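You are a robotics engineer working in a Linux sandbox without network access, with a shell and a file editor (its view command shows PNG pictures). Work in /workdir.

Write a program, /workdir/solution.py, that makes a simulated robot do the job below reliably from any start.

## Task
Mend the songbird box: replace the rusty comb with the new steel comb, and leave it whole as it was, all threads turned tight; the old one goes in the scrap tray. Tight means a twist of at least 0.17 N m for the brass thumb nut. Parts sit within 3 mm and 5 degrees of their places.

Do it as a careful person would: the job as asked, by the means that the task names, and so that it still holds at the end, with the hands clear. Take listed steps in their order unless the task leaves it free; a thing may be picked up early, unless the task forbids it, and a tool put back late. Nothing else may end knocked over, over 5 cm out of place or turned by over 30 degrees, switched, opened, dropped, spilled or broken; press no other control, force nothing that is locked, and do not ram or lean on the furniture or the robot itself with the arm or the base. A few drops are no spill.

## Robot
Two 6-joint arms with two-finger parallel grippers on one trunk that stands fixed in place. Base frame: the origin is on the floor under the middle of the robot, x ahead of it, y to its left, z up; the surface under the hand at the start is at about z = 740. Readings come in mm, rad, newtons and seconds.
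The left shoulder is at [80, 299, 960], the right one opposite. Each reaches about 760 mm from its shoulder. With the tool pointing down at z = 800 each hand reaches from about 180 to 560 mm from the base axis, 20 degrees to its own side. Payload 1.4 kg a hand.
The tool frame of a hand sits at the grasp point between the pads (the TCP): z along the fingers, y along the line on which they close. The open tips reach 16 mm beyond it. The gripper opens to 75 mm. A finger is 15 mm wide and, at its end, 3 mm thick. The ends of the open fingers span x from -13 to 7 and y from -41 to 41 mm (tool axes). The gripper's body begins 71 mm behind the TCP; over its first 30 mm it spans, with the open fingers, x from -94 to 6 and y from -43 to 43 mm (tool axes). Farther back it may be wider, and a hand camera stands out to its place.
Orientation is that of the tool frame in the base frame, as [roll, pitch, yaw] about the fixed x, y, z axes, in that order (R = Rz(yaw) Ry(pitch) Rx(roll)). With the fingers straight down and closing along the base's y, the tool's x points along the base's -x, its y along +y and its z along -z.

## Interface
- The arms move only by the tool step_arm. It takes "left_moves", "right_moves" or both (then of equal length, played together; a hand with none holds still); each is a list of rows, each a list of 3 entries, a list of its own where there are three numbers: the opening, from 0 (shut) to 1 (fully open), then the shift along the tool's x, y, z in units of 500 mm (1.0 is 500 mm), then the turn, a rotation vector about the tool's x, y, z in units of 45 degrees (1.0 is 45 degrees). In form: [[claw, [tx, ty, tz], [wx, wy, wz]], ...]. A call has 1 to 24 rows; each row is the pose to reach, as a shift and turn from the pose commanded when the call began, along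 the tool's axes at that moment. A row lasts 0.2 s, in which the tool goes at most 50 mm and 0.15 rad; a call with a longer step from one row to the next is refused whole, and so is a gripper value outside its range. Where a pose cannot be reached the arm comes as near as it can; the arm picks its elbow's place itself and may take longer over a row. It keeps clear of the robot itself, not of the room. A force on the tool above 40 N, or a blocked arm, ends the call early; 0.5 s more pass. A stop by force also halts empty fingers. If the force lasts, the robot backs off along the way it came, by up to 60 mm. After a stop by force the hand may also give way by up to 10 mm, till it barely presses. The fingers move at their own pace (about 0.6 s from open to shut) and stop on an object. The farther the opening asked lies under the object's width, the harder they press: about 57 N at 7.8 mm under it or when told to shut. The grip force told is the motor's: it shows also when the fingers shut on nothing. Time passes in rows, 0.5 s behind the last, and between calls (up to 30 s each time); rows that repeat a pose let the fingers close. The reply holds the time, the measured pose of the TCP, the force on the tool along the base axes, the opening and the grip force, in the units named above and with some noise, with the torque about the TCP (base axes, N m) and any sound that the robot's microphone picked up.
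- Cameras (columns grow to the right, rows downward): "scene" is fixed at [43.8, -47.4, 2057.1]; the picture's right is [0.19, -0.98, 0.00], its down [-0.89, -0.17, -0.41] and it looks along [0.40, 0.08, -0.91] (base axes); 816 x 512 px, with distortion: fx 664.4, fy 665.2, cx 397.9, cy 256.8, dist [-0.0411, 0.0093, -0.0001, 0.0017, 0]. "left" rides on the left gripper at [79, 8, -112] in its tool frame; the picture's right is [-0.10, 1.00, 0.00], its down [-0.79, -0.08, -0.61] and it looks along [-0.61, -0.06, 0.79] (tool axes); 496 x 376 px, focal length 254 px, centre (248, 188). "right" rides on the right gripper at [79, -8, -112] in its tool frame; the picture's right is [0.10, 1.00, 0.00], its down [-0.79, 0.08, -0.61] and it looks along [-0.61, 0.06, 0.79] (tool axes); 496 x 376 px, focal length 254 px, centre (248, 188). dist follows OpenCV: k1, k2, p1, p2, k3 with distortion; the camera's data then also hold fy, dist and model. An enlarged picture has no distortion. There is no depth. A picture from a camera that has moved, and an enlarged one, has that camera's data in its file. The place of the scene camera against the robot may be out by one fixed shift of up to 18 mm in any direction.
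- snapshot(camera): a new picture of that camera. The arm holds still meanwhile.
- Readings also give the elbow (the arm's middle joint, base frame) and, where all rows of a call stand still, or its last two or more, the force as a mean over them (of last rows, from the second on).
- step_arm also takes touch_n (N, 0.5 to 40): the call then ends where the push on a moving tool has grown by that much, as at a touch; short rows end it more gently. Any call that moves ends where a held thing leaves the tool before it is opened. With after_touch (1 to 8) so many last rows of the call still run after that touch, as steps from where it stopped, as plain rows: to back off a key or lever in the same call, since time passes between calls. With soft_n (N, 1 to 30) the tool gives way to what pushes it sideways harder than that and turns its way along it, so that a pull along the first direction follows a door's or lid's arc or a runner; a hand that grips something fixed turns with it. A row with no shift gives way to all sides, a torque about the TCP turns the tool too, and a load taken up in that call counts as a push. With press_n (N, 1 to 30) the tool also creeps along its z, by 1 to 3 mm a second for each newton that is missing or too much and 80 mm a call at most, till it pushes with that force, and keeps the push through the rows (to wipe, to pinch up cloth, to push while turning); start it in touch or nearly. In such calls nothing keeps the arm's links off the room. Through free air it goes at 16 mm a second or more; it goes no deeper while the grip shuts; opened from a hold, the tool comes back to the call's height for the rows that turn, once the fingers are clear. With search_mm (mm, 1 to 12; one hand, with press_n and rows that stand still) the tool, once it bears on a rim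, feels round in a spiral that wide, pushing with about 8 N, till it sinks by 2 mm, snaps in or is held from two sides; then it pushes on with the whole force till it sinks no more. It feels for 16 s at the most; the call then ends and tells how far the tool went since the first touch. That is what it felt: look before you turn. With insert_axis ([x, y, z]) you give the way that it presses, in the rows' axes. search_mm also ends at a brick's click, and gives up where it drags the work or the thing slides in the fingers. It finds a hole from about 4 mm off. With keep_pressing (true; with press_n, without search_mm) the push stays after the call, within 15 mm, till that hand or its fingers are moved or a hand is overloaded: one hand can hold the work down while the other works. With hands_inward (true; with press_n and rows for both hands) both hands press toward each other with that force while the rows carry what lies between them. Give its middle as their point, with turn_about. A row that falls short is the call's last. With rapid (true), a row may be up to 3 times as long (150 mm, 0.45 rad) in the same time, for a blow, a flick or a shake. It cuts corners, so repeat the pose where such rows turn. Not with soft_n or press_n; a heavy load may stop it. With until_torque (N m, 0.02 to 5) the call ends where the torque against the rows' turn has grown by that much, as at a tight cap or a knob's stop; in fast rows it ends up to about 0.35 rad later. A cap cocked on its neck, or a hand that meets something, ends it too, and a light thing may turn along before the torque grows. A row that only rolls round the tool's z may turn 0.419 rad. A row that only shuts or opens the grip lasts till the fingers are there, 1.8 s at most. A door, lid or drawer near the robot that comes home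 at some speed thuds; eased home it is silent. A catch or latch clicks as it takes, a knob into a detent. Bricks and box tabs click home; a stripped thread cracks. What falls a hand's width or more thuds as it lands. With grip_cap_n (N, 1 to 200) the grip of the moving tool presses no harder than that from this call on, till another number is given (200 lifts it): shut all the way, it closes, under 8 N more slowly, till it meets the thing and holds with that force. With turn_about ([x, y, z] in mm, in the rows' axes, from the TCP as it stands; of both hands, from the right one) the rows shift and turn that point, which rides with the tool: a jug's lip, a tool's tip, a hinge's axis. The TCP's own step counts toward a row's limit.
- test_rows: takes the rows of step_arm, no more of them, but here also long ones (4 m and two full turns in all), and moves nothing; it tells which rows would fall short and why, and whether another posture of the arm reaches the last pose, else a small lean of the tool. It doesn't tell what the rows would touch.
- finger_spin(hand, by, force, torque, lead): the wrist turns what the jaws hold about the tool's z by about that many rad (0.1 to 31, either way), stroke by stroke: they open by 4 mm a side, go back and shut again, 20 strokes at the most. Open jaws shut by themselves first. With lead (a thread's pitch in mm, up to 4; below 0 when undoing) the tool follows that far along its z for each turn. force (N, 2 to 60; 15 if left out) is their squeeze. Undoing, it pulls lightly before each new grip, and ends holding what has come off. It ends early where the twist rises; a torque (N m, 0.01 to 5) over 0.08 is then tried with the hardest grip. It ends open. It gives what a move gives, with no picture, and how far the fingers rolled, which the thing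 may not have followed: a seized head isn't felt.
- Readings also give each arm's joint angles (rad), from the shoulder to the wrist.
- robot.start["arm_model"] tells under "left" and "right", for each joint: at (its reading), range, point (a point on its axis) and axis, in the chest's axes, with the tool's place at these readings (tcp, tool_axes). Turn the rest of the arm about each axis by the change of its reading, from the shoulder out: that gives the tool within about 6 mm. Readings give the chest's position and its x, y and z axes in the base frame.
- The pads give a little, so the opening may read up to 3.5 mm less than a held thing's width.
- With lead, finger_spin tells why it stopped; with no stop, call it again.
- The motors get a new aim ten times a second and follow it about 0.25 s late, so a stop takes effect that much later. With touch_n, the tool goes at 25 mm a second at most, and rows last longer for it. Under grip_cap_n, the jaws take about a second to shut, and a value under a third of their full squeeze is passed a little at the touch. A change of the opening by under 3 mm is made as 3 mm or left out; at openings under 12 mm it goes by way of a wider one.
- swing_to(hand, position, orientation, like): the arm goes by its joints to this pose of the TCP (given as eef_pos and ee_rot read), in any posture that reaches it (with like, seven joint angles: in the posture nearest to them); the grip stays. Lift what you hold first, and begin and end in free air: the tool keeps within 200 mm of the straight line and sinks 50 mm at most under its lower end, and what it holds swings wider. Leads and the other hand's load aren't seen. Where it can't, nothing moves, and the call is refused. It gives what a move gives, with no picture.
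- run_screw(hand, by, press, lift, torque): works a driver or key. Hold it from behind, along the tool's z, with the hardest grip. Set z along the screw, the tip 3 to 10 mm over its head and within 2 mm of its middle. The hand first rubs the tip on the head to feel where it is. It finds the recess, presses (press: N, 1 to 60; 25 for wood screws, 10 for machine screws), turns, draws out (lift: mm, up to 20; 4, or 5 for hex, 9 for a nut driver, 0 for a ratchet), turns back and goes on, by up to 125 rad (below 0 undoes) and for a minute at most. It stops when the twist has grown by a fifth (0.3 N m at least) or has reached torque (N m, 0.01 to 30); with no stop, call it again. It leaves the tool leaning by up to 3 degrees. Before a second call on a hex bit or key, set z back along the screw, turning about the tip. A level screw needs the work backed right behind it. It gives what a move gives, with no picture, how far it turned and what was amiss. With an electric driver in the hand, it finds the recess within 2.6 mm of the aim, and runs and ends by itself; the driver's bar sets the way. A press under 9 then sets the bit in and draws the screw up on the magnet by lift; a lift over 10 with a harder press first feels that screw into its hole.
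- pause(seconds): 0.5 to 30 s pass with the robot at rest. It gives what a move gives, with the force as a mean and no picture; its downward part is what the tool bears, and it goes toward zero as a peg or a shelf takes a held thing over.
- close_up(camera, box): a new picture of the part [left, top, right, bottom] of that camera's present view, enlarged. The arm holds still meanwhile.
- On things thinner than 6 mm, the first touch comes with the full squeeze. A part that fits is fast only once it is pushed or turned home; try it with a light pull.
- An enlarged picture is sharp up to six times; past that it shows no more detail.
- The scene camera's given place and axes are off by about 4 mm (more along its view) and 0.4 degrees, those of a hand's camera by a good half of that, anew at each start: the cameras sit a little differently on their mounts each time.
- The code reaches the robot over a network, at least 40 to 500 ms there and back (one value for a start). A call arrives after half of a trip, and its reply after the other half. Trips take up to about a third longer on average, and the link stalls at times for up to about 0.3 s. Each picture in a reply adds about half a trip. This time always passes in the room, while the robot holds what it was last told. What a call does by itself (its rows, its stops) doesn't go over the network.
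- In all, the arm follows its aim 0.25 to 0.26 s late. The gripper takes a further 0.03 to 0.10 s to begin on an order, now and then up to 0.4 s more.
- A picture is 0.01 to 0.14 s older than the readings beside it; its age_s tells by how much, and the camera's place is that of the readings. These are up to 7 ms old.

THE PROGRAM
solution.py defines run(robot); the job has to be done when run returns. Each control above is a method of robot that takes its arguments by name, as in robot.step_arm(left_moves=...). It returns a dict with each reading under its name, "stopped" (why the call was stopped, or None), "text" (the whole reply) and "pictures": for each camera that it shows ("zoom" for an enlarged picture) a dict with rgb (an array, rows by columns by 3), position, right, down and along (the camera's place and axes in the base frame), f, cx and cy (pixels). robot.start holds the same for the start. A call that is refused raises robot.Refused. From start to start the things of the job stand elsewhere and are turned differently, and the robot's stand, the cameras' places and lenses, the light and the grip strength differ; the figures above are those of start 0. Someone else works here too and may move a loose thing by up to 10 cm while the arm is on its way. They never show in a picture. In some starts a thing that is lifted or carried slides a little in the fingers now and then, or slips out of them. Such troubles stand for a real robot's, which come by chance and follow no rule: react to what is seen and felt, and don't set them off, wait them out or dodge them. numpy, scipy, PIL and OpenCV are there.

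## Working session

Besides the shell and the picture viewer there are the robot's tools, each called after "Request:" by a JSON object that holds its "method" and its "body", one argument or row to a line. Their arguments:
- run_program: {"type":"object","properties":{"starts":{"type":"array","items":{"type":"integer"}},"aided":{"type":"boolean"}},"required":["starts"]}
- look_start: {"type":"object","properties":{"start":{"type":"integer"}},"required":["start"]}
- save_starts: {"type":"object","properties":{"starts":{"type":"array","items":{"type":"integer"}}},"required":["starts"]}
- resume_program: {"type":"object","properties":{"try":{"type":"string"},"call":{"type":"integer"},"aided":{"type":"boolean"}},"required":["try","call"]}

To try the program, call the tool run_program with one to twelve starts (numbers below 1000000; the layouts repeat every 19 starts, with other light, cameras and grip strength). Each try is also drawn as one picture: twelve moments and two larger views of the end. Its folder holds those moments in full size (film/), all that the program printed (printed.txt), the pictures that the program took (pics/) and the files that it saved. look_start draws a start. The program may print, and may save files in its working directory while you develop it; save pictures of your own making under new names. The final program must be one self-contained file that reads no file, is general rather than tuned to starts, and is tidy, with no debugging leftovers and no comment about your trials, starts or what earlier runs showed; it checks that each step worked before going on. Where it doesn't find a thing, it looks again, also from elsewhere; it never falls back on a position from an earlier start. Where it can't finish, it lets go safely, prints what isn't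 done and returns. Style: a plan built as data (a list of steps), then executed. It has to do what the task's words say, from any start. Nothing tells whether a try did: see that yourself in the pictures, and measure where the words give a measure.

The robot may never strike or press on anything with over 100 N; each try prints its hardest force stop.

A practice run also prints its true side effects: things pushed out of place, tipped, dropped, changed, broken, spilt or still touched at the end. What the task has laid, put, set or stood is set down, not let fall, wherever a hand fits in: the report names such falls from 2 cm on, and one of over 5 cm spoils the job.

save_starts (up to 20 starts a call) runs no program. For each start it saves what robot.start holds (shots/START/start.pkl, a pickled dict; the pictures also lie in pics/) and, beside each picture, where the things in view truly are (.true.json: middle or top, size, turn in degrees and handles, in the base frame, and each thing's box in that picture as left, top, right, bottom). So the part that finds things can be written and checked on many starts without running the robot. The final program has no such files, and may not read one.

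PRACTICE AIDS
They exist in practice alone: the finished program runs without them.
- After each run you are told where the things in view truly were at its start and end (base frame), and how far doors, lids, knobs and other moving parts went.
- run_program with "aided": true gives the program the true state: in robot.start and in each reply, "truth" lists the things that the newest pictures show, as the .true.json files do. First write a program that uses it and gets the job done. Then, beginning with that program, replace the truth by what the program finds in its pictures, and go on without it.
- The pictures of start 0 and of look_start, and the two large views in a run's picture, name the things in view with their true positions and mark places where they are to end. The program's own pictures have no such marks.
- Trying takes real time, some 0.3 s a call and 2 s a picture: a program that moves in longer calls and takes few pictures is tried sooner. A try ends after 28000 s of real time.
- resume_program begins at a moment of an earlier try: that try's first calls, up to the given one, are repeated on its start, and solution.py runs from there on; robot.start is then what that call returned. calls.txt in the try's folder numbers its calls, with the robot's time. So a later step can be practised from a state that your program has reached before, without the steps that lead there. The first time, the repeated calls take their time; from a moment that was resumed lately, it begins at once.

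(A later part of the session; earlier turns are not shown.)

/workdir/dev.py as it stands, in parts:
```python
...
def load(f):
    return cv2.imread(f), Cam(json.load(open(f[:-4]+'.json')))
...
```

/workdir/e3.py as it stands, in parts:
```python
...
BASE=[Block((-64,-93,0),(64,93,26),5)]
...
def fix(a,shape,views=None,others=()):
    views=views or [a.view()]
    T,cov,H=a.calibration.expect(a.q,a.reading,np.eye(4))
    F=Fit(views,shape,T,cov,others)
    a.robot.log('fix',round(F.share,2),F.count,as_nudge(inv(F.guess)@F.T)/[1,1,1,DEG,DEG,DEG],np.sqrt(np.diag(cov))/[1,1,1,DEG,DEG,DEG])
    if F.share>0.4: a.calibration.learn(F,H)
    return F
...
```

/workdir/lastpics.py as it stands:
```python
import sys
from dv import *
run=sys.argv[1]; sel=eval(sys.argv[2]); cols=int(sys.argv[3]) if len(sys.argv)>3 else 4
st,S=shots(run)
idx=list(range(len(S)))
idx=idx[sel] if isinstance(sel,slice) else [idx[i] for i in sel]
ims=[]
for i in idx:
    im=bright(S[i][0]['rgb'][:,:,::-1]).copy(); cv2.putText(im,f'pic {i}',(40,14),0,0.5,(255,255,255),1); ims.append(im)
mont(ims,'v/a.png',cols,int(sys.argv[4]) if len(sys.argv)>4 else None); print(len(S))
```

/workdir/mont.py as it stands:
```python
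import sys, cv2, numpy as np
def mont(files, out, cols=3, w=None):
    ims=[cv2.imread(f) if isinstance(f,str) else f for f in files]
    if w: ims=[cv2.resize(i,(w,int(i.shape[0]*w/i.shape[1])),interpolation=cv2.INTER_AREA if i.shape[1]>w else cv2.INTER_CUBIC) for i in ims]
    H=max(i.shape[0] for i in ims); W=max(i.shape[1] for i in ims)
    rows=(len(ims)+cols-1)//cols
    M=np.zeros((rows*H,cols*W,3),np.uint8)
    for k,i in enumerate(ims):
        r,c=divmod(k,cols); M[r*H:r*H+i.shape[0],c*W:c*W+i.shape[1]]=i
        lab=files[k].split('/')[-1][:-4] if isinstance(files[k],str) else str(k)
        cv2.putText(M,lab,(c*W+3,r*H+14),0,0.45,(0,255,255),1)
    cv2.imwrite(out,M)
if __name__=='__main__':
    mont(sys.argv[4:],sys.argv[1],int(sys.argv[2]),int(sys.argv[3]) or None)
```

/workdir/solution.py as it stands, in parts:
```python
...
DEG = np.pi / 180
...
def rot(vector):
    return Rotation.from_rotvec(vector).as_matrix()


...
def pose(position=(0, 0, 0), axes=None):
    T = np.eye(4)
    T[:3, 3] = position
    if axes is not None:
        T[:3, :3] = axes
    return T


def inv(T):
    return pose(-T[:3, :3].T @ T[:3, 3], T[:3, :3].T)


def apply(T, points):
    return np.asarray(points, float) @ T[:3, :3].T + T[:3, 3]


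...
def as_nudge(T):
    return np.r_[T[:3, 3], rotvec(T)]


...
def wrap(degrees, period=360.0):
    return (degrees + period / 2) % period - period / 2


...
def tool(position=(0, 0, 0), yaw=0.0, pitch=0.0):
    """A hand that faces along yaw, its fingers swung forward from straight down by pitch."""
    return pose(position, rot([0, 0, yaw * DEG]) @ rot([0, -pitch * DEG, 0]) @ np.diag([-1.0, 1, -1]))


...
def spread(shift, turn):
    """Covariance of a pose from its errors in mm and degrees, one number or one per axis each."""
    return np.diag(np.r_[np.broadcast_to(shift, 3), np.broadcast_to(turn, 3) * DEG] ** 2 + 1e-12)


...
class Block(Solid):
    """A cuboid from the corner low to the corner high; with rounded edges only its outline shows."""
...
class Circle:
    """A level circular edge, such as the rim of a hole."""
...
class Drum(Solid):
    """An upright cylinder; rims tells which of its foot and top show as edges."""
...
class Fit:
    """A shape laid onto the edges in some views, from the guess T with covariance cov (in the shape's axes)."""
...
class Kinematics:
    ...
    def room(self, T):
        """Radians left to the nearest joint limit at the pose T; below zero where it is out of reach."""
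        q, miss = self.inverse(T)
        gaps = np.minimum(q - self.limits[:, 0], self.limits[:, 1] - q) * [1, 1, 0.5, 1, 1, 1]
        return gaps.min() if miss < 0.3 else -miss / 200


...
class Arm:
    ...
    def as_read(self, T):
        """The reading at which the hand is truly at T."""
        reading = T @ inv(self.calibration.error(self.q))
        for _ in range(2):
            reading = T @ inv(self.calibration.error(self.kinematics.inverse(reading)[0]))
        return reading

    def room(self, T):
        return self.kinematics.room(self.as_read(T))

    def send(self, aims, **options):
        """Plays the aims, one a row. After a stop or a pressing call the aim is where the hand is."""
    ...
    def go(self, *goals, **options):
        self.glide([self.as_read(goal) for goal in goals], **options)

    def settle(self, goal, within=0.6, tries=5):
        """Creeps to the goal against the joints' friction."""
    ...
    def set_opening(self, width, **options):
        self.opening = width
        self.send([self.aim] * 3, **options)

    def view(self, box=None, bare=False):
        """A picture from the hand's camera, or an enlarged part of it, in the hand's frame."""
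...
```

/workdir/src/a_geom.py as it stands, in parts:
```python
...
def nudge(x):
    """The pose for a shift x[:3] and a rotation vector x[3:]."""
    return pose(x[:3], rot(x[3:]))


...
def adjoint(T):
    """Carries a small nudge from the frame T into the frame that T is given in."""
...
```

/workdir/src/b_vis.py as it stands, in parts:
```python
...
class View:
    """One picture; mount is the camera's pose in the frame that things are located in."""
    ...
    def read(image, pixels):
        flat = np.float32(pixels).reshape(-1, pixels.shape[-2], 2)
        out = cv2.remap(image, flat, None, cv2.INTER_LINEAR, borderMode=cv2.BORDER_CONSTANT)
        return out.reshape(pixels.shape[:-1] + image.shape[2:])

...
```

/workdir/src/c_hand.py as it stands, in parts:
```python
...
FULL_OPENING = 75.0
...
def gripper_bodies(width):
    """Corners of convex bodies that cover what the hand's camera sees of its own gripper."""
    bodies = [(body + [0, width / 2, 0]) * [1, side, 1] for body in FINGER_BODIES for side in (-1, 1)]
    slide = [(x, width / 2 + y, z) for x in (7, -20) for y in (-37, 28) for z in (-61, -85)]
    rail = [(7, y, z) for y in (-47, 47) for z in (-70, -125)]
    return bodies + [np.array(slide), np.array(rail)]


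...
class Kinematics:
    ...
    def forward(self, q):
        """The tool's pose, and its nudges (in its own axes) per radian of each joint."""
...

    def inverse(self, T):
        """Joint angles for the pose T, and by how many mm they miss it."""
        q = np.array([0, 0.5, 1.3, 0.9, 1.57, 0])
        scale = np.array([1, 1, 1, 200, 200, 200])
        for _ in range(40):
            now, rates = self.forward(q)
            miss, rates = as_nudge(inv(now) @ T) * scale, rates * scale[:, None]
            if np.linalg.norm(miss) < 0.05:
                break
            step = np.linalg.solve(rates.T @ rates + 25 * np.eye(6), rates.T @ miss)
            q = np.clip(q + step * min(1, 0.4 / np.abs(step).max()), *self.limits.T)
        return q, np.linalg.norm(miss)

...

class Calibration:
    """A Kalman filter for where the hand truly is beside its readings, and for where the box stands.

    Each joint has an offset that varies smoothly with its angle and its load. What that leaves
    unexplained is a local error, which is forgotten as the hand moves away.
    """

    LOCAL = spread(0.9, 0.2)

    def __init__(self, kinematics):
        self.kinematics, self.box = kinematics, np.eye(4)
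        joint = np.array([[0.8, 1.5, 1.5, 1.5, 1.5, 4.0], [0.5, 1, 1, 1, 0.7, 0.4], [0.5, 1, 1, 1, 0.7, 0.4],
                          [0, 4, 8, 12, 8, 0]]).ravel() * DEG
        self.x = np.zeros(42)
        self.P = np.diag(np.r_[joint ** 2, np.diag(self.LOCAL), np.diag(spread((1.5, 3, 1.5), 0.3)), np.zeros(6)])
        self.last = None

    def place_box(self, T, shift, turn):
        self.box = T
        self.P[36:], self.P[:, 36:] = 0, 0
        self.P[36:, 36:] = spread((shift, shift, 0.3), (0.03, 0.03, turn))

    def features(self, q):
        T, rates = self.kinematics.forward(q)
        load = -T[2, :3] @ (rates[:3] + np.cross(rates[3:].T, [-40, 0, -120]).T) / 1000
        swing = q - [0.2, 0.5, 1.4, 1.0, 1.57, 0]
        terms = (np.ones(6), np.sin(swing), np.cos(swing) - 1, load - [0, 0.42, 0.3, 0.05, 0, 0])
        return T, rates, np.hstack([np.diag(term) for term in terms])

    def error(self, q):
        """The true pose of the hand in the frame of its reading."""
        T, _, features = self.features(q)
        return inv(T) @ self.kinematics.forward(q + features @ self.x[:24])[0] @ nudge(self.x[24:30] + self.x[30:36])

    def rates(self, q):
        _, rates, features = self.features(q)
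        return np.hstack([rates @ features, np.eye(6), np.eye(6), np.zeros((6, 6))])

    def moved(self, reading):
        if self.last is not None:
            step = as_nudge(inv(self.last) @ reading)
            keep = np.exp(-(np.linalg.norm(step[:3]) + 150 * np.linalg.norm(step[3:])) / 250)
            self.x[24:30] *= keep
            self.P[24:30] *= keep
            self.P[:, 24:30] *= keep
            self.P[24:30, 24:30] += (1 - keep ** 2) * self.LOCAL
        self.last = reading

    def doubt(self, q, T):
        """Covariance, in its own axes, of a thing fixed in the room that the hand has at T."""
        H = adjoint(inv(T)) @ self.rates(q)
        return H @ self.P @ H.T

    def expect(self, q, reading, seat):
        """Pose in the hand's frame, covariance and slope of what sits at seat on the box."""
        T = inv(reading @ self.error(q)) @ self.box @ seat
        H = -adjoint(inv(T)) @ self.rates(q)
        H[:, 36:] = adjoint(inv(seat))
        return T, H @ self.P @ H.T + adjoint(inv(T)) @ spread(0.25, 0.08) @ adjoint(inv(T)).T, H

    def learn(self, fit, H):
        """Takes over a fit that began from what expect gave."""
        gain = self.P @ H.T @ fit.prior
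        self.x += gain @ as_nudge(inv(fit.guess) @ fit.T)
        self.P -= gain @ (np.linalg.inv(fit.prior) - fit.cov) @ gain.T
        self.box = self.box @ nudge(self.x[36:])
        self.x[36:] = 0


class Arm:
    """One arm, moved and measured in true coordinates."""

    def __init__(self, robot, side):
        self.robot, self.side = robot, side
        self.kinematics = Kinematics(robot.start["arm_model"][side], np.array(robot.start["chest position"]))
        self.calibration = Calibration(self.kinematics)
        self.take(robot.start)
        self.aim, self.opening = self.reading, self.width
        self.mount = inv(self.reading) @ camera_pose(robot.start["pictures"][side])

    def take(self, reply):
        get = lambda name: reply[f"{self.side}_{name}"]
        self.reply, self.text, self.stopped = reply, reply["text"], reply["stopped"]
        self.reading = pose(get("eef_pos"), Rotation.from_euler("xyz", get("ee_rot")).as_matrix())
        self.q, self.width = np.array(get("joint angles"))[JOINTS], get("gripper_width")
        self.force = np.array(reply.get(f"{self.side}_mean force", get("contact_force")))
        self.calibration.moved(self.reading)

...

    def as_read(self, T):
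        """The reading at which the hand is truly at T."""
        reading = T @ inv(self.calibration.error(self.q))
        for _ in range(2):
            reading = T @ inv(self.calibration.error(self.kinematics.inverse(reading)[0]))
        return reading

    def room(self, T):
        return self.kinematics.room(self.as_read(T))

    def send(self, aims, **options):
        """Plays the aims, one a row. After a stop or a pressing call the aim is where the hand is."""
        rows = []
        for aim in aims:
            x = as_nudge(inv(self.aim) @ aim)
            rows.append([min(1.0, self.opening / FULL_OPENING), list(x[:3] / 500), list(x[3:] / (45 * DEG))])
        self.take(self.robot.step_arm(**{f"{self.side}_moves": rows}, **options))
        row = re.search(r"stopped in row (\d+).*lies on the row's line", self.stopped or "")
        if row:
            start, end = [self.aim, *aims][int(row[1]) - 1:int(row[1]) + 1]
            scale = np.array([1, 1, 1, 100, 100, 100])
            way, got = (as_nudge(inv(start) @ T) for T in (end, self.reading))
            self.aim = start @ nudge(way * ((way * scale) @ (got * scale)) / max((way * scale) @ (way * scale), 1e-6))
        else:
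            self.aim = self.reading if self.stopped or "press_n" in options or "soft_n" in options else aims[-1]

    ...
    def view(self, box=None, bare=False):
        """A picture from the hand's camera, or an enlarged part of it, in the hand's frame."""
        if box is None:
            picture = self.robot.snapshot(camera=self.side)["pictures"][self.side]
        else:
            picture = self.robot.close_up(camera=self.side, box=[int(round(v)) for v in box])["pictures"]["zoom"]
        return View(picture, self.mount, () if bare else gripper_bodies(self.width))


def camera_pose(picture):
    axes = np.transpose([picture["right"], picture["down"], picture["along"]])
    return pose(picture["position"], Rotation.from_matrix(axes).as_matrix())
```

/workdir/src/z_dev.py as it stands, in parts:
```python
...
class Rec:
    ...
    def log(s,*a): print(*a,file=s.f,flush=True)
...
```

```bash
cd /workdir && cat > e4.py <<'EOF'
REPLAY=("008_start0",130)
_body=body
PLATE=[Block((-45.2,-74.4,26),(45.2,74.4,32.4),0.8)]
MOVEMENT=[Block((-36,6,34.6),(36,22.8,51.4),8.39),Drum(0,0,32.4,121,3),Drum(16.2,-47.3,32.4,46.8,20,rims=(False,True)),Drum(-25.9,-40.2,32.4,36.9,12.5,rims=(False,True))]
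NUT=[Drum(0,0,4,14,12.5),Drum(0,0,0,4,7),Circle(0,0,14,2.75)]
def nutshape(x): return [Drum(x,56,67,77,12.5),Drum(x,56,63,67,7),Circle(x,56,77,2.75)]
STACK=[Block((-39,47,41),(39,65,54)),Block((-39,48,54),(39,64,63))]
def zoom(a,p,h):
    "close-up round the point p of the hand frame, h mm half width"
    c=apply(inv(a.mount),p); u=c[:2]/c[2]*254+[248,188]; k=max(41.5,h*254/c[2])
    u=np.clip(u,[k,k*.758],[496-k,376-k*.758])
    return a.view([u[0]-k,u[1]-k*.758,u[0]+k,u[1]+k*.758])
def body(robot):
    a=_body(robot); C=a.calibration
    ALL=BASE+PLATE+MOVEMENT+STACK+nutshape(27)
    nz=[63.]
    def look():
        vs=[a.view(),zoom(a,apply(inv(a.T)@C.box,(0,56,60)),60)]
        T=inv(a.T)@C.box@pose((-27,56,nz[0]))
        F=fix(a,ALL,vs,[(NUT,T)])
        N=Fit(vs,NUT,F.T@pose((-27,56,nz[0])),spread((0.2,0.2,1.5),0.1))
        nz[0]=(inv(F.T)@N.T)[2,3]; robot.log('nut z',nz[0],N.share,'centre in hand',apply(N.T,(0,0,9)))
    a.set_opening(34)
    def G(yaw,up=0): return tool(apply(C.box,(-27,56,nz[0]+9+up)),yaw,15)@pose((0,0,-8))
    a.go(G(0,70)); look()
    a.go(G(0,20),pace=15); look()
    a.go(G(0),pace=6); a.settle(G(0)); look()
    for y in (38,75): a.go(G(y-19),G(y)); look()
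    a.go(*[G(y) for y in np.linspace(75,-38,8)]); look()
    a.go(G(-56),G(-75)); look()
    ys=np.linspace(-75,75,20)
    for k in range(12):
        a.opening=0
        a.send([a.aim]*2+[a.as_read(G(y,0.4*i/19)) for i,y in enumerate(ys)]+[a.as_read(G(75,0.4))])
        robot.log('end of stroke',k,as_nudge(inv(G(75))@a.T)/[1,1,1,DEG,DEG,DEG])
        z0=a.T[2,3]; a.go(G(75,12),pace=4,rest=2); robot.log('rise',a.T[2,3]-z0)
        if a.T[2,3]-z0>6: break
        a.go(G(75,0)); a.opening=34
        a.send([a.aim]*2+[a.as_read(G(y)) for y in ys[::-1]]+[a.as_read(G(-75))]); look()
        robot.log([(t['centre'],t['yaw']) for t in a.robot.L[-1][2]['truth'] if t['name'] in('brass thumb nut','songbird box')])
    a.view(); zoom(a,(0,0,15),25)
    a.go(G(75,25)); a.view(); zoom(a,(0,0,25),35)
EOF
cat src/[a-y]_*.py src/z_dev.py e3.py e4.py > solution.py
```

```text
(no output)
```

Request:
{"method": "resume_program", "body": {
  "try": "008_start0",
  "call": 130,
  "aided": true
}}

```text
start 0: the program ran to its end; ended at 368 s after 104 calls; force stops 0; side effects: none; picture: runs/010_start0/film.png
truly, at the start (base frame, mm): songbird box middle [530.0, 190.0, 800.0], turned -90.0 degrees; steel comb middle [621.0, 390.0, 752.0], turned -130.0 degrees; walnut cover middle [530.0, 190.0, 808.0], turned -90.0 degrees; clear dome middle [530.0, 190.0, 882.0], turned -90.0 degrees; yellow bird middle [530.0, 194.0, 871.0], turned -90.0 degrees; scrap tray top [592.0, -16.0, 744.0], turned -95.0 degrees; scrap tray middle [592.0, -16.0, 751.0], turned -95.0 degrees
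truly, at the end (base frame, mm): songbird box middle [530.0, 190.0, 800.0], turned -90.0 degrees; steel comb middle [621.0, 390.0, 752.0], turned -130.0 degrees; clamp bar middle [530.0, 246.0, 798.0], turned -90.0 degrees; walnut cover middle [294.0, 59.0, 782.0], turned -120.0 degrees; clear dome middle [350.0, 436.0, 788.0], turned -89.0 degrees; brass thumb nut middle [503.0, 246.0, 814.0], turned -101.0 degrees; brass thumb nut middle [557.0, 246.0, 810.0], turned -90.0 degrees; yellow bird middle [328.0, 305.0, 760.0], turned -30.0 degrees; rusty comb middle [530.0, 235.0, 787.0], turned -90.0 degrees; scrap tray top [592.0, -16.0, 744.0], turned -95.0 degrees; spares board middle [611.0, 437.0, 746.0], turned -94.0 degrees; scrap tray middle [592.0, -16.0, 751.0], turned -95.0 degrees; songbird leaflet middle [809.0, 266.0, 873.0], turned -92.0 degrees
```

```bash
cd /workdir && sed -n '/^#130/,$p' runs/010_start0/dbg.txt | grep -v "pic " | cut -c1-220 && python lastpics.py 010_start0 "[57,58,61,62,65,66,-6,-5,-4,-3,-2,-1]" 4
```

```text
#131 step_arm 3 {} t=154.4 p=[487.3, 159.7, 882.3] F=[2.1, -1.21, 0.56] Tz=-0.03 w=34.0 g=0.0 
#132 step_arm 8 {} t=156.7 p=[502.4, 248.7, 884.8] F=[2.6, -1.1, -0.6] Tz=0.02 w=34.0 g=0.1 
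fix 0.64 1767 [-0.62  0.38  0.96  0.02 -0.    0.  ] [1.14 1.15 0.98 0.24 0.24 0.24]
nut z 63.16789310802716 0.733349539369022 centre in hand [17.65 -0.64 72.22]
#135 step_arm 5 {} t=159.3 p=[502.4, 247.9, 840.4] F=[-0.4, -0.8, -0.2] Tz=0.01 w=34.0 g=0.1 
fix 0.66 1708 [-0.62 -1.03  0.25  0.01 -0.01 -0.11] [0.75 0.66 0.68 0.16 0.17 0.16]
nut z 63.24460237527509 0.7676663695234722 centre in hand [ 6.76 -0.71 29.26]
#138 step_arm 5 {} t=162.0 p=[501.0, 247.5, 819.8] F=[0.0, 0.2, 0.3] Tz=0.02 w=34.0 g=0.0 
#139 step_arm 2 {} t=163.1 p=[500.4, 247.5, 816.6] F=[-1.4, 0.8, 1.2] Tz=0.0 w=34.0 g=0.0 
#140 step_arm 2 {} t=164.2 p=[502.7, 247.7, 818.6] F=[-1.3, 0.4, 0.6] Tz=0.01 w=34.0 g=0.0 
#141 step_arm 2 {} t=165.3 p=[502.7, 247.7, 818.6] F=[-2.4, 0.2, 0.3] Tz=-0.02 w=34.0 g=0.0 
#142 step_arm 2 {} t=166.4 p=[500.9, 247.0, 815.8] F=[3.0, -0.6, -1.1] Tz=0.01 w=34.0 g=0.1 
#143 step_arm 2 {} t=167.5 p=[500.8, 247.3, 815.7] F=[-1.7, -0.4, 0.5] Tz=0.02 w=34.0 g=0.1 
fix 0.64 1533 [0.1  0.04 0.34 0.05 0.02 0.04] [0.65 0.58 0.61 0.14 0.16 0.14]
nut z 63.12002617602852 0.7374859395502974 centre in hand [-1.53  0.19  5.85]
#146 step_arm 7 {} t=170.5 p=[498.4, 245.1, 820.1] F=[3.5, -0.7, -0.6] Tz=-0.01 w=34.0 g=0.0 
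fix 0.59 1450 [ 0.69 -0.52  0.39  0.12  0.08 -0.01] [0.95 0.91 0.8  0.21 0.21 0.22]
nut z 63.03456593025349 0.6766977761437892 centre in hand [-0.29  0.01  9.86]
#149 step_arm 7 {} t=173.5 p=[497.6, 241.9, 819.1] F=[-1.8, 1.0, -0.5] Tz=-0.04 w=34.0 g=0.0 
fix 0.55 1890 [ 0.24 -0.46 -0.2   0.19  0.09  0.22] [1.03 0.91 0.84 0.22 0.23 0.26]
nut z 63.185654649361965 0.7013591775322117 centre in hand [0.07 0.41 8.56]
#152 step_arm 23 {} t=179.8 p=[505.5, 246.2, 819.1] F=[-1.0, 0.8, -0.6] Tz=0.0 w=34.0 g=0.1 
fix 0.66 1299 [-1.17  0.46  0.81  0.07  0.4   0.06] [1.15 1.05 1.   0.24 0.25 0.24]
nut z 62.632387671509136 0.6153084544961427 centre in hand [1.26 0.59 8.87]
#155 step_arm 7 {} t=182.9 p=[507.3, 245.1, 819.5] F=[-1.9, 0.3, 1.4] Tz=0.02 w=34.0 g=0.1 
fix 0.64 1674 [-0.68 -0.61  0.58 -0.25  0.05 -0.25] [0.9  0.85 0.81 0.2  0.21 0.21]
nut z 62.72042719400632 0.6160521903940822 centre in hand [-0.53  0.08  9.45]
#158 step_arm 23 {} t=189.4 p=[497.4, 242.5, 819.7] F=[-6.0, 1.5, -0.6] Tz=-0.06 w=23.7 g=56.8 
end of stroke 0 [-0.43 -0.79 -2.01  0.32  0.11  0.35]
#159 step_arm 5 {} t=191.1 p=[496.4, 242.7, 820.8] F=[-2.58, 0.68, -5.56] Tz=-0.06 w=23.7 g=56.9 
rise 1.0719958682176411
#160 step_arm 2 {} t=192.2 p=[497.4, 243.2, 819.9] F=[5.5, -1.0, 0.1] Tz=0.03 w=23.7 g=56.8 
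#161 step_arm 23 {} t=197.5 p=[508.5, 244.3, 818.9] F=[-2.8, 0.4, 0.6] Tz=0.02 w=33.7 g=0.1 
fix 0.63 1689 [-0.66  0.24  0.92 -0.11  0.11  0.02] [1.14 1.09 1.07 0.24 0.25 0.25]
nut z 63.051127942910696 0.6308650448768484 centre in hand [ 0.54 -0.7   8.35]
[([530.0, 190.0, 800.0], -90.0), ([503.0, 246.0, 810.0], 60.0), ([557.0, 246.0, 810.0], -90.0)]
#164 step_arm 23 {} t=204.0 p=[497.5, 242.1, 819.8] F=[6.7, -0.2, 1.0] Tz=-0.08 w=23.3 g=57.4 
end of stroke 1 [-0.04 -1.01 -1.85  0.5  -0.07  0.25]
#165 step_arm 5 {} t=205.7 p=[496.8, 242.9, 819.7] F=[-0.87, 0.11, -5.15] Tz=-0.11 w=23.3 g=56.8 
rise -0.16191739600935762
#166 step_arm 2 {} t=206.8 p=[497.3, 243.8, 819.2] F=[-5.0, 1.1, 0.5] Tz=0.04 w=23.3 g=57.1 
#167 step_arm 23 {} t=212.4 p=[508.0, 244.1, 819.5] F=[-2.0, 0.5, 0.2] Tz=0.04 w=34.4 g=0.0 
fix 0.63 1707 [-0.67  0.88  0.73 -0.04  0.12  0.01] [1.11 1.07 1.05 0.24 0.24 0.24]
nut z 63.40266574017703 0.6215049324354873 centre in hand [ 1.34 -0.08  8.4 ]
[([530.0, 190.0, 800.0], -90.0), ([503.0, 246.0, 811.0], -149.0), ([557.0, 246.0, 810.0], -90.0)]
#170 step_arm 23 {} t=218.9 p=[497.5, 242.8, 820.0] F=[0.5, 0.1, 0.1] Tz=-0.03 w=22.9 g=56.9 
end of stroke 2 [-0.71 -0.82 -1.41  0.56 -0.46  0.24]
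#171 step_arm 5 {} t=220.6 p=[497.0, 243.7, 820.3] F=[-5.33, 1.03, -4.78] Tz=-0.07 w=22.9 g=57.1 
rise 0.22798305712512956
#172 step_arm 2 {} t=221.7 p=[497.7, 242.9, 820.3] F=[-0.3, 0.7, -0.6] Tz=-0.06 w=22.9 g=57.5 
#173 step_arm 23 {} t=227.2 p=[507.2, 243.6, 818.6] F=[-7.1, -0.3, 0.5] Tz=0.08 w=33.7 g=0.0 
fix 0.63 1715 [-0.57  0.52 -0.   -0.02  0.09 -0.  ] [1.09 1.06 1.04 0.23 0.24 0.24]
nut z 63.694519628745866 0.5701320508422517 centre in hand [1.27 0.72 7.84]
[([530.0, 190.0, 800.0], -90.0), ([503.0, 246.0, 811.0], 2.0), ([557.0, 246.0, 810.0], -90.0)]
#176 step_arm 23 {} t=233.7 p=[497.6, 243.8, 819.9] F=[-2.2, 0.6, -0.3] Tz=-0.03 w=22.9 g=57.0 
end of stroke 3 [-1.53 -0.66 -0.85  0.35 -0.39  0.57]
#177 step_arm 5 {} t=235.4 p=[496.9, 244.0, 820.5] F=[0.83, 0.2, -3.8] Tz=-0.03 w=22.9 g=57.0 
rise 0.5478482004405123
#178 step_arm 2 {} t=236.5 p=[497.9, 244.2, 819.7] F=[3.7, -0.4, 0.5] Tz=0.02 w=22.9 g=57.4 
#179 step_arm 23 {} t=242.0 p=[508.0, 243.4, 820.0] F=[1.1, -0.4, -0.5] Tz=0.03 w=33.7 g=0.1 
fix 0.63 1710 [-0.4  -0.12  0.7  -0.04 -0.03 -0.06] [1.08 1.05 1.03 0.23 0.23 0.23]
nut z 64.04758672528051 0.602338561457937 centre in hand [ 1.27 -0.14  8.27]
[([530.0, 190.0, 800.0], -90.0), ([503.0, 246.0, 811.0], 148.0), ([557.0, 246.0, 810.0], -90.0)]
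#182 step_arm 23 {} t=248.5 p=[497.3, 243.5, 820.4] F=[-3.4, 1.8, -0.8] Tz=0.03 w=22.9 g=57.4 
end of stroke 4 [-1.08 -0.45 -0.91  0.23 -0.09  0.19]
#183 step_arm 5 {} t=250.2 p=[496.7, 243.0, 821.2] F=[-3.31, 0.94, -6.46] Tz=-0.03 w=22.9 g=56.8 
rise 0.7022142122540345
#184 step_arm 2 {} t=251.3 p=[497.7, 243.1, 820.5] F=[3.1, -0.8, 0.4] Tz=0.03 w=22.9 g=56.5 
#185 step_arm 23 {} t=257.0 p=[508.1, 242.9, 820.0] F=[-8.3, 0.9, 0.4] Tz=-0.04 w=34.0 g=0.1 
fix 0.62 1723 [-0.24  0.39  0.42 -0.02  0.13  0.05] [1.07 1.04 1.02 0.23 0.23 0.23]
nut z 64.34886093456294 0.6343830572891637 centre in hand [2.05 0.17 7.86]
[([530.0, 190.0, 800.0], -90.0), ([503.0, 246.0, 812.0], -66.0), ([557.0, 246.0, 810.0], -90.0)]
#188 step_arm 23 {} t=263.5 p=[497.6, 244.1, 820.7] F=[-0.4, 0.8, -0.4] Tz=0.03 w=23.3 g=56.8 
end of stroke 5 [-1.78 -0.61 -0.74  0.38 -0.37  0.25]
#189 step_arm 5 {} t=265.2 p=[497.0, 244.4, 821.3] F=[-2.22, 0.56, -4.94] Tz=-0.02 w=23.3 g=57.5 
rise 0.5163150405478518
#190 step_arm 2 {} t=266.3 p=[497.9, 244.2, 820.6] F=[3.0, -0.7, 2.1] Tz=0.02 w=23.3 g=57.4 
#191 step_arm 23 {} t=271.8 p=[507.5, 244.1, 820.6] F=[-1.7, -0.3, -0.4] Tz=0.0 w=34.4 g=0.0 
fix 0.63 1707 [-0.48  0.11  0.79 -0.09  0.04 -0.02] [1.06 1.04 1.01 0.23 0.23 0.23]
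nut z 64.70199846574829 0.6573570572836698 centre in hand [0.79 0.15 8.15]
[([530.0, 190.0, 800.0], -90.0), ([503.0, 246.0, 812.0], 82.0), ([557.0, 246.0, 810.0], -90.0)]
#194 step_arm 23 {} t=278.4 p=[497.5, 243.2, 821.1] F=[-0.8, 0.0, 0.7] Tz=-0.05 w=23.7 g=57.1 
end of stroke 6 [-0.9  -0.7  -0.88  0.21 -0.19  0.09]
#195 step_arm 5 {} t=280.1 p=[496.6, 242.9, 821.4] F=[-4.08, 0.92, -5.9] Tz=-0.01 w=23.7 g=56.5 
rise 0.23606588114319038
#196 step_arm 2 {} t=281.1 p=[497.5, 243.2, 821.0] F=[0.8, 0.1, 0.8] Tz=0.0 w=23.7 g=57.4 
#197 step_arm 23 {} t=286.7 p=[507.5, 244.5, 820.9] F=[-2.0, 0.9, 0.4] Tz=0.02 w=33.7 g=0.1 
fix 0.63 1702 [-0.55  0.08  0.4  -0.03  0.09 -0.07] [1.06 1.03 1.01 0.23 0.23 0.23]
nut z 65.05607792439726 0.6596677088437463 centre in hand [ 0.37 -0.06  8.42]
[([530.0, 190.0, 800.0], -90.0), ([503.0, 246.0, 812.0], -130.0), ([557.0, 246.0, 810.0], -90.0)]
#200 step_arm 23 {} t=293.1 p=[497.3, 242.9, 820.4] F=[-1.9, 1.0, -1.0] Tz=-0.03 w=23.7 g=57.1 
end of stroke 7 [-0.28 -0.6   0.02  0.32 -0.18  0.08]
#201 step_arm 5 {} t=294.8 p=[496.4, 242.9, 820.9] F=[-4.99, 1.15, -6.88] Tz=-0.05 w=23.7 g=57.3 
rise 0.36878594031702505
#202 step_arm 2 {} t=295.9 p=[497.6, 243.0, 820.7] F=[-0.2, -0.7, -0.6] Tz=0.01 w=23.7 g=57.6 
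#203 step_arm 23 {} t=301.5 p=[508.3, 244.2, 820.9] F=[-5.8, -0.3, 0.1] Tz=0.02 w=33.7 g=0.1 
fix 0.63 1717 [ 0.24  0.73  0.34 -0.06  0.02  0.06] [1.05 1.03 1.   0.23 0.23 0.23]
nut z 65.31560436197347 0.6350680690573165 centre in hand [ 1.29 -0.06  8.02]
[([530.0, 190.0, 800.0], -90.0), ([503.0, 246.0, 813.0], 20.0), ([557.0, 246.0, 810.0], -90.0)]
#206 step_arm 23 {} t=308.0 p=[497.4, 243.0, 821.7] F=[-1.6, 0.5, -0.1] Tz=-0.03 w=23.7 g=57.2 
end of stroke 8 [-0.77 -0.78 -0.92  0.25 -0.46  0.08]
#207 step_arm 5 {} t=309.7 p=[496.4, 243.2, 822.2] F=[-3.1, 0.84, -6.59] Tz=-0.07 w=23.7 g=56.6 
rise 0.4314669246293761
#208 step_arm 2 {} t=310.8 p=[497.5, 243.1, 821.6] F=[-5.0, 0.7, 0.2] Tz=0.03 w=23.7 g=57.1 
#209 step_arm 23 {} t=316.1 p=[508.0, 244.4, 821.7] F=[-4.7, 0.7, 0.1] Tz=0.05 w=33.7 g=0.1 
fix 0.63 1722 [-0.55  0.83  0.11 -0.01  0.11  0.06] [1.05 1.03 1.   0.22 0.23 0.23]
nut z 65.65102165639368 0.6072485734510782 centre in hand [ 1.42 -0.32  8.61]
[([530.0, 190.0, 800.0], -90.0), ([503.0, 246.0, 813.0], 171.0), ([557.0, 246.0, 810.0], -90.0)]
#212 step_arm 23 {} t=322.6 p=[497.4, 242.6, 822.4] F=[-0.1, 0.8, -0.4] Tz=-0.05 w=22.9 g=56.9 
end of stroke 9 [-0.54 -0.75 -1.43  0.5  -0.16  0.11]
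#213 step_arm 5 {} t=324.3 p=[496.4, 243.2, 822.7] F=[-2.95, 1.37, -6.09] Tz=-0.08 w=22.9 g=56.7 
rise 0.2544327957633641
#214 step_arm 2 {} t=325.4 p=[497.3, 243.0, 822.2] F=[-1.2, 0.5, -0.8] Tz=-0.02 w=22.9 g=56.6 
#215 step_arm 23 {} t=330.9 p=[508.0, 244.9, 822.1] F=[-1.5, -0.4, 0.7] Tz=-0.01 w=34.0 g=0.0 
fix 0.64 1715 [-0.05  0.56  0.26 -0.04 -0.02  0.09] [1.05 1.03 1.   0.22 0.22 0.22]
nut z 66.01189002826469 0.601858698870795 centre in hand [ 0.74 -0.3   8.74]
[([530.0, 190.0, 800.0], -90.0), ([503.0, 246.0, 813.0], -36.0), ([557.0, 246.0, 810.0], -90.0)]
#218 step_arm 23 {} t=337.4 p=[497.1, 242.2, 822.4] F=[-7.0, 1.3, -0.4] Tz=-0.04 w=22.9 g=56.7 
end of stroke 10 [ 0.1  -0.59 -1.14  0.34 -0.25  0.49]
#219 step_arm 5 {} t=339.1 p=[496.6, 242.8, 823.1] F=[-6.35, 0.91, -6.19] Tz=-0.08 w=22.9 g=56.7 
rise 0.5921665658579514
#220 step_arm 2 {} t=340.2 p=[497.2, 242.7, 822.6] F=[2.2, -1.0, 1.4] Tz=0.03 w=22.9 g=57.4 
#221 step_arm 23 {} t=345.8 p=[507.6, 244.3, 822.9] F=[-2.5, 0.6, -0.5] Tz=0.01 w=33.7 g=0.0 
fix 0.64 1707 [-0.54  0.11  0.54 -0.02  0.02  0.02] [1.05 1.03 1.   0.22 0.22 0.22]
nut z 66.36460802244193 0.6331544603326699 centre in hand [ 0.94 -0.23  8.83]
[([530.0, 190.0, 800.0], -90.0), ([503.0, 246.0, 814.0], 112.0), ([557.0, 246.0, 810.0], -90.0)]
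#224 step_arm 23 {} t=352.2 p=[497.3, 242.7, 823.2] F=[-2.8, 0.3, -0.8] Tz=-0.01 w=22.9 g=57.5 
end of stroke 11 [-0.47 -0.57 -1.38  0.39 -0.18  0.26]
#225 step_arm 5 {} t=353.9 p=[496.4, 242.7, 823.8] F=[-3.11, 1.1, -6.23] Tz=-0.03 w=22.9 g=56.9 
rise 0.49543572926108936
#226 step_arm 2 {} t=355.0 p=[497.4, 243.5, 823.5] F=[6.8, -2.0, 0.3] Tz=0.06 w=22.9 g=56.6 
#227 step_arm 23 {} t=360.6 p=[508.7, 244.4, 821.5] F=[0.1, 0.6, -0.2] Tz=0.03 w=34.0 g=0.1 
fix 0.63 1692 [-0.26  0.08  0.25 -0.01  0.05  0.02] [1.04 1.02 0.99 0.22 0.22 0.22]
nut z 66.67664668240658 0.6246866496169066 centre in hand [ 0.64 -1.05  7.34]
[([530.0, 190.0, 800.0], -90.0), ([503.0, 246.0, 814.0], -101.0), ([557.0, 246.0, 810.0], -90.0)]
#232 step_arm 22 {} t=367.1 p=[497.5, 240.8, 848.4] F=[-1.9, 0.3, 0.6] Tz=-0.01 w=34.0 g=0.1 
95
```

View /workdir/v/a.png

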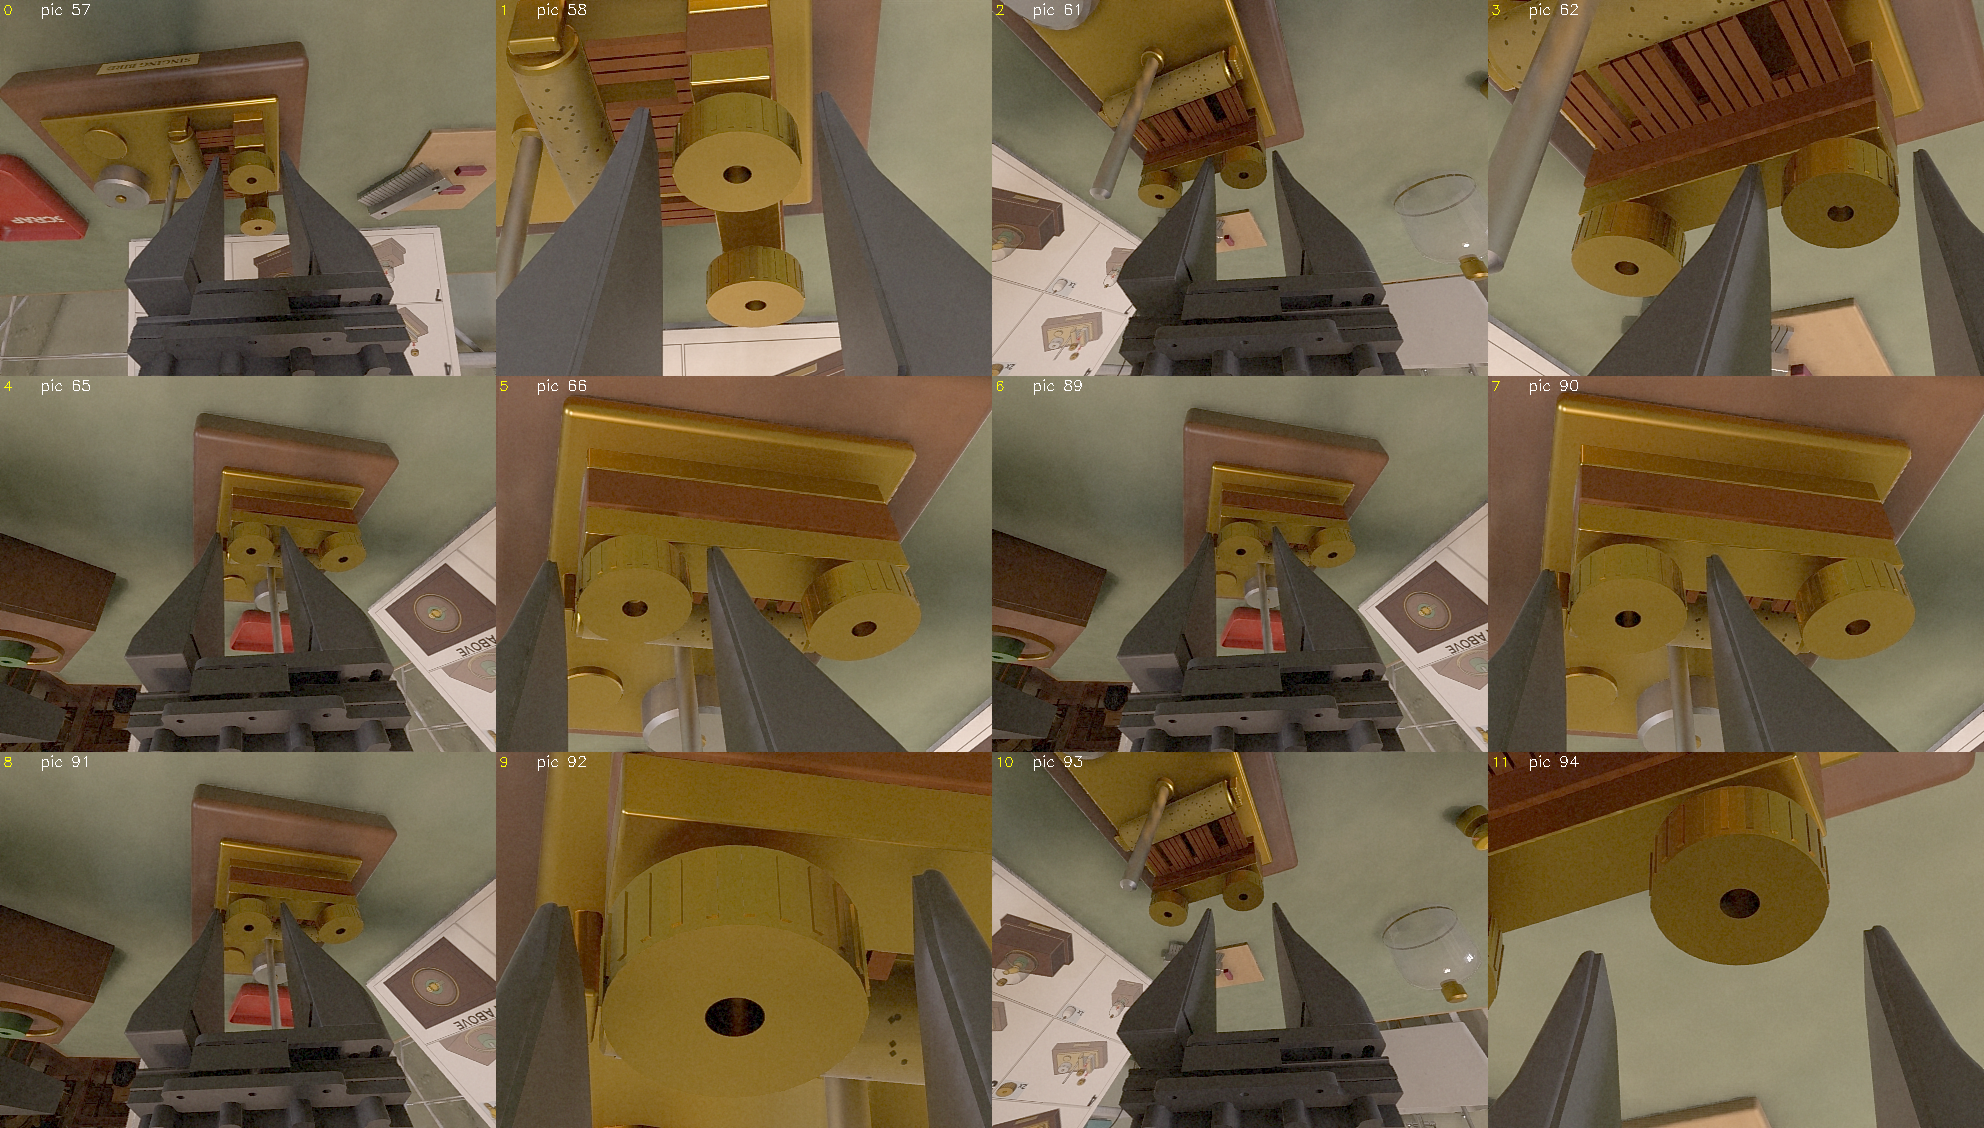

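```bash
cd /workdir
ls -l --time-style=full-iso runs/010_start0/{solution.py,log.pkl} runs/010_start0/pics | awk '{print $7,$9}' | sed -n '1,2p;6p;$p'
cat > reach2.py <<'EOF'
from dv import *
for n in range(19):
    st=pickle.load(open(f'shots/{n}/start.pkl','rb'))
    K=Kinematics(st['arm_model']['left'],np.array(st['chest position']))
    th={}
    for f in glob.glob(f'shots/{n}/pics/*.true.json'):
        j=json.load(open(f)); j=j if isinstance(j,list) else j.get('things',j)
        for t in j: th[t['name']]=t
    if n==0: print(th['steel comb'])
    if 'steel comb' not in th: print(n,'no comb'); continue
    c=th['steel comb']; h=wrap(c['yaw']+90)
    p=np.array(c['centre'])+12*np.array([-np.sin(h*DEG),np.cos(h*DEG),0])
    s=''
    for flip in (0,180):
        best=None
        for dy,side,pitch in sorted([(dy,side,pitch) for dy in (0,-10,10,-20,20,-30,30) for side in (0,-10,10,-20,20,-30,30) for pitch in (0,15,30,42)],key=lambda a:abs(a[0])+abs(a[1])+a[2]/50):
            if abs(wrap(h+flip+dy))>150: continue
            T=tool(p,h+flip+dy,0)@pose((0,0,0),rot([side*DEG,0,0]))@inv(tool())@tool((0,0,0),0,pitch)@pose((0,0,-12))
            if K.room(T)>0.06: best=(dy,side,pitch); break
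        s+=f' {wrap(h+flip):5.0f}:{best}'
    print(n,c['centre'],'tilt',c.get('tilt'),'r',round(np.hypot(p[0]-80,p[1]-299)),s)
EOF
python reach2.py
```

```text
15:05:22.583348401 runs/010_start0/log.pkl
14:58:02.266908159 runs/010_start0/solution.py
00:00:00.000000000 157_zoom.json
00:00:00.000000000 275_zoom.png
{'name': 'steel comb', 'centre': [621.0, 390.0, 752.0], 'size': [41.0, 78.0, 13.0], 'yaw': -130.0, 'tilt': 0, 'foot_top_z': [746.0, 759.0], 'box': [275, 218, 313, 246]}
0 [621.0, 390.0, 752.0] tilt 0 r 558    -40:(0, 0, 30)   140:(-20, 10, 0)
1 [655.0, 306.0, 746.0] tilt 0 r 572    164:None   -16:(0, 0, 30)
2 [617.0, 384.0, 754.0] tilt 11 r 538     40:(0, 0, 30)  -140:None
3 [631.0, 363.0, 752.0] tilt 0 r 543    105:(0, 10, 0)   -75:(0, -10, 0)
4 [519.0, 401.0, 752.0] tilt 0 r 441    137:(-10, 0, 0)   -43:(0, 0, 0)
5 [610.0, 407.0, 752.0] tilt 0 r 530     80:(0, 0, 30)  -100:(0, -10, 0)
6 [581.0, 341.0, 752.0] tilt 0 r 512   -127:(20, 0, 0)    53:(0, 0, 15)
7 [611.0, 379.0, 752.0] tilt 0 r 534     22:(0, 0, 15)  -158:None
8 [635.0, 339.0, 750.0] tilt 7 r 565    -40:(0, 0, 30)   140:(-20, 10, 0)
9 [636.0, 504.0, 752.0] tilt 0 r 583    149:(-20, 20, 0)   -31:(0, 0, 42)
10 [597.0, 347.0, 756.0] tilt 11 r 517    173:None    -7:(0, 0, 15)
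11 [642.0, 402.0, 758.0] tilt 18 r 572   -169:None    11:(0, 0, 30)
12 [583.0, 485.0, 752.0] tilt 0 r 545   -113:(20, -10, 0)    67:(0, 0, 30)
13 [576.0, 364.0, 756.0] tilt 8 r 489     72:(0, 0, 0)  -108:(0, 0, 0)
14 [595.0, 500.0, 752.0] tilt 8 r 561    -24:(0, 0, 30)   156:(-20, 10, 0)
15 [579.0, 433.0, 756.0] tilt 11 r 506    135:(-10, 0, 0)   -45:(0, 0, 15)
16 [531.0, 407.0, 757.0] tilt 10 r 456     54:(0, 0, 0)  -126:(20, 10, 0)
17 [682.0, 463.0, 749.0] tilt 6 r 619    168:None   -12:(0, 0, 42)
18 [592.0, 410.0, 758.0] tilt 9 r 534   -113:(10, -10, 0)    67:(0, 0, 30)
```

```bash
cd /workdir && python - <<'EOF'
s=open('src/c_hand.py').read()
a=s.index('class Calibration:'); b=s.index('class Arm:')
s=s[:a]+'''class Calibration:
    """A Kalman filter for where the hand truly is beside its readings, and for the places of things.

    Each joint has an offset that varies smoothly with its angle and its load. What that leaves
    unexplained is a local error, which is forgotten as the hand moves away.
    """

    LOCAL = spread(0.9, 0.2)
    OWN = 36

    def __init__(self, kinematics):
        self.kinematics, self.places, self.slots = kinematics, {}, {}
        joint = np.array([[0.8, 1.5, 1.5, 1.5, 1.5, 4.0], [0.5, 1, 1, 1, 0.7, 0.4], [0.5, 1, 1, 1, 0.7, 0.4],
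                          [0, 4, 8, 12, 8, 0]]).ravel() * DEG
        self.x = np.zeros(self.OWN)
        self.P = np.diag(np.r_[joint ** 2, np.diag(self.LOCAL), np.diag(spread((1.5, 3, 1.5), 0.3))])
        self.last = None

    def place(self, name, T, cov):
        """Notes a thing at T and forgets what was known of it."""
        if name not in self.slots:
            self.slots[name] = slice(len(self.x), len(self.x) + 6)
            self.x, self.P = np.pad(self.x, (0, 6)), np.pad(self.P, (0, 6))
        slot, self.places[name] = self.slots[name], T
        self.P[slot], self.P[:, slot] = 0, 0
        self.P[slot, slot] = cov

    def loosen(self, name, cov):
        self.P[self.slots[name], self.slots[name]] += cov

    def features(self, q):
        T, rates = self.kinematics.forward(q)
        load = -T[2, :3] @ (rates[:3] + np.cross(rates[3:].T, [-40, 0, -120]).T) / 1000
        swing = q - [0.2, 0.5, 1.4, 1.0, 1.57, 0]
        terms = (np.ones(6), np.sin(swing), np.cos(swing) - 1, load - [0, 0.42, 0.3, 0.05, 0, 0])
        return T, rates, np.hstack([np.diag(term) for term in terms])

    def error(self, q):
        """The true pose of the hand in the frame of its reading."""
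        T, _, features = self.features(q)
        return inv(T) @ self.kinematics.forward(q + features @ self.x[:24])[0] @ nudge(self.x[24:30] + self.x[30:36])

    def moved(self, reading):
        if self.last is not None:
            step = as_nudge(inv(self.last) @ reading)
            keep = np.exp(-(np.linalg.norm(step[:3]) + 150 * np.linalg.norm(step[3:])) / 250)
            self.x[24:30] *= keep
            self.P[24:30] *= keep
            self.P[:, 24:30] *= keep
            self.P[24:30, 24:30] += (1 - keep ** 2) * self.LOCAL
        self.last = reading

    def expect(self, name, q, reading):
        """A thing's pose in the hand's frame, its covariance, and its slope by the filter's state."""
        T = inv(reading @ self.error(q)) @ self.places[name]
        _, rates, features = self.features(q)
        carry, H = adjoint(inv(T)), np.zeros((6, len(self.x)))
        H[:, :self.OWN] = -carry @ np.hstack([rates @ features, np.eye(6), np.eye(6)])
        H[:, self.slots[name]] = np.eye(6)
        return T, H @ self.P @ H.T + carry @ spread(0.15, 0.08) @ carry.T, H

    def learn(self, fit, H):
        """Takes over a fit that began from what expect gave."""
        gain = self.P @ H.T @ fit.prior
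        self.x += gain @ as_nudge(inv(fit.guess) @ fit.T)
        self.P -= gain @ (np.linalg.inv(fit.prior) - fit.cov) @ gain.T
        for name, slot in self.slots.items():
            self.places[name] = self.places[name] @ nudge(self.x[slot])
        self.x[self.OWN:] = 0


'''+s[b:]
s=s.replace('''    def inverse(self, T):
        """Joint angles for the pose T, and by how many mm they miss it."""
        q = np.array([0, 0.5, 1.3, 0.9, 1.57, 0])
''','''    def inverse(self, T, near=(0, 0.5, 1.3, 0.9, 1.57, 0)):
        """Joint angles for the pose T, and by how many mm they miss it."""
        q = np.array(near)
''')
a=s.index('    def as_read(self, T):'); b=s.index('        self.take(self.robot.step_arm')
s=s[:a]+'''    def as_read(self, T):
        """The reading at which the hand is truly at T."""
        reading = T @ inv(self.calibration.error(self.q))
        q = self.kinematics.inverse(reading)[0]
        q = self.kinematics.inverse(T @ inv(self.calibration.error(q)), q)[0]
        return T @ inv(self.calibration.error(q))

    def room(self, T):
        return self.kinematics.room(self.as_read(T))

    def send(self, aims, openings=None, **options):
        """Plays the aims, one a row. After a stop or a pressing call the aim is where the hand is."""
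        rows = []
        for aim, self.opening in zip(aims, openings or [self.opening] * len(aims)):
            x = as_nudge(inv(self.aim) @ aim)
            rows.append([min(1.0, self.opening / FULL_OPENING), list(x[:3] / 500), list(x[3:] / (45 * DEG))])
'''+s[b:]
s=s.replace('''        return View(picture, self.mount, () if bare else gripper_bodies(self.width))
''','''        return View(picture, self.mount, () if bare else gripper_bodies(self.width))

    def close_up(self, point, radius):
        """An enlarged picture of what lies within radius of a point in the hand's frame."""
        seen = apply(inv(self.mount), point)
        half = np.clip(radius * self.f / max(seen[2], 1), self.middle[1] / 6, self.middle[1]) * self.middle / self.middle[1]
        centre = np.clip(seen[:2] / max(seen[2], 1) * self.f + self.middle, half, 2 * self.middle - half)
        return self.view([*centre - half, *centre + half])
''')
s=s.replace('''        self.mount = inv(self.reading) @ camera_pose(robot.start["pictures"][side])
''','''        picture = robot.start["pictures"][side]
        self.mount = inv(self.reading) @ camera_pose(picture)
        self.f, self.middle = picture["f"], np.array(picture["rgb"].shape[1::-1]) / 2
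''')
open('src/c_hand.py','w').write(s)
EOF
python lastpics.py 006_start0 "slice(0,None)" 6 330; python - <<'EOF'
import json,glob
for n in range(19):
    j=json.load(open(glob.glob(f'/workdir/shots/{n}/pics/*left.json')[0])); print(n,{k:j[k] for k in j if k in('f','cx','cy','dist','fy')},end='; ')
EOF
```

```text
28
0 {'f': 253.8, 'cx': 248.0, 'cy': 188.0}; 1 {'f': 253.8, 'cx': 248.0, 'cy': 188.0}; 2 {'f': 253.8, 'cx': 248.0, 'cy': 188.0}; 3 {'f': 253.8, 'cx': 248.0, 'cy': 188.0}; 4 {'f': 253.8, 'cx': 248.0, 'cy': 188.0}; 5 {'f': 253.8, 'cx': 248.0, 'cy': 188.0}; 6 {'f': 253.8, 'cx': 248.0, 'cy': 188.0}; 7 {'f': 253.8, 'cx': 248.0, 'cy': 188.0}; 8 {'f': 253.8, 'cx': 248.0, 'cy': 188.0}; 9 {'f': 253.8, 'cx': 248.0, 'cy': 188.0}; 10 {'f': 253.8, 'cx': 248.0, 'cy': 188.0}; 11 {'f': 253.8, 'cx': 248.0, 'cy': 188.0}; 12 {'f': 253.8, 'cx': 248.0, 'cy': 188.0}; 13 {'f': 253.8, 'cx': 248.0, 'cy': 188.0}; 14 {'f': 253.8, 'cx': 248.0, 'cy': 188.0}; 15 {'f': 253.8, 'cx': 248.0, 'cy': 188.0}; 16 {'f': 253.8, 'cx': 248.0, 'cy': 188.0}; 17 {'f': 253.8, 'cx': 248.0, 'cy': 188.0}; 18 {'f': 253.8, 'cx': 248.0, 'cy': 188.0}; 
```

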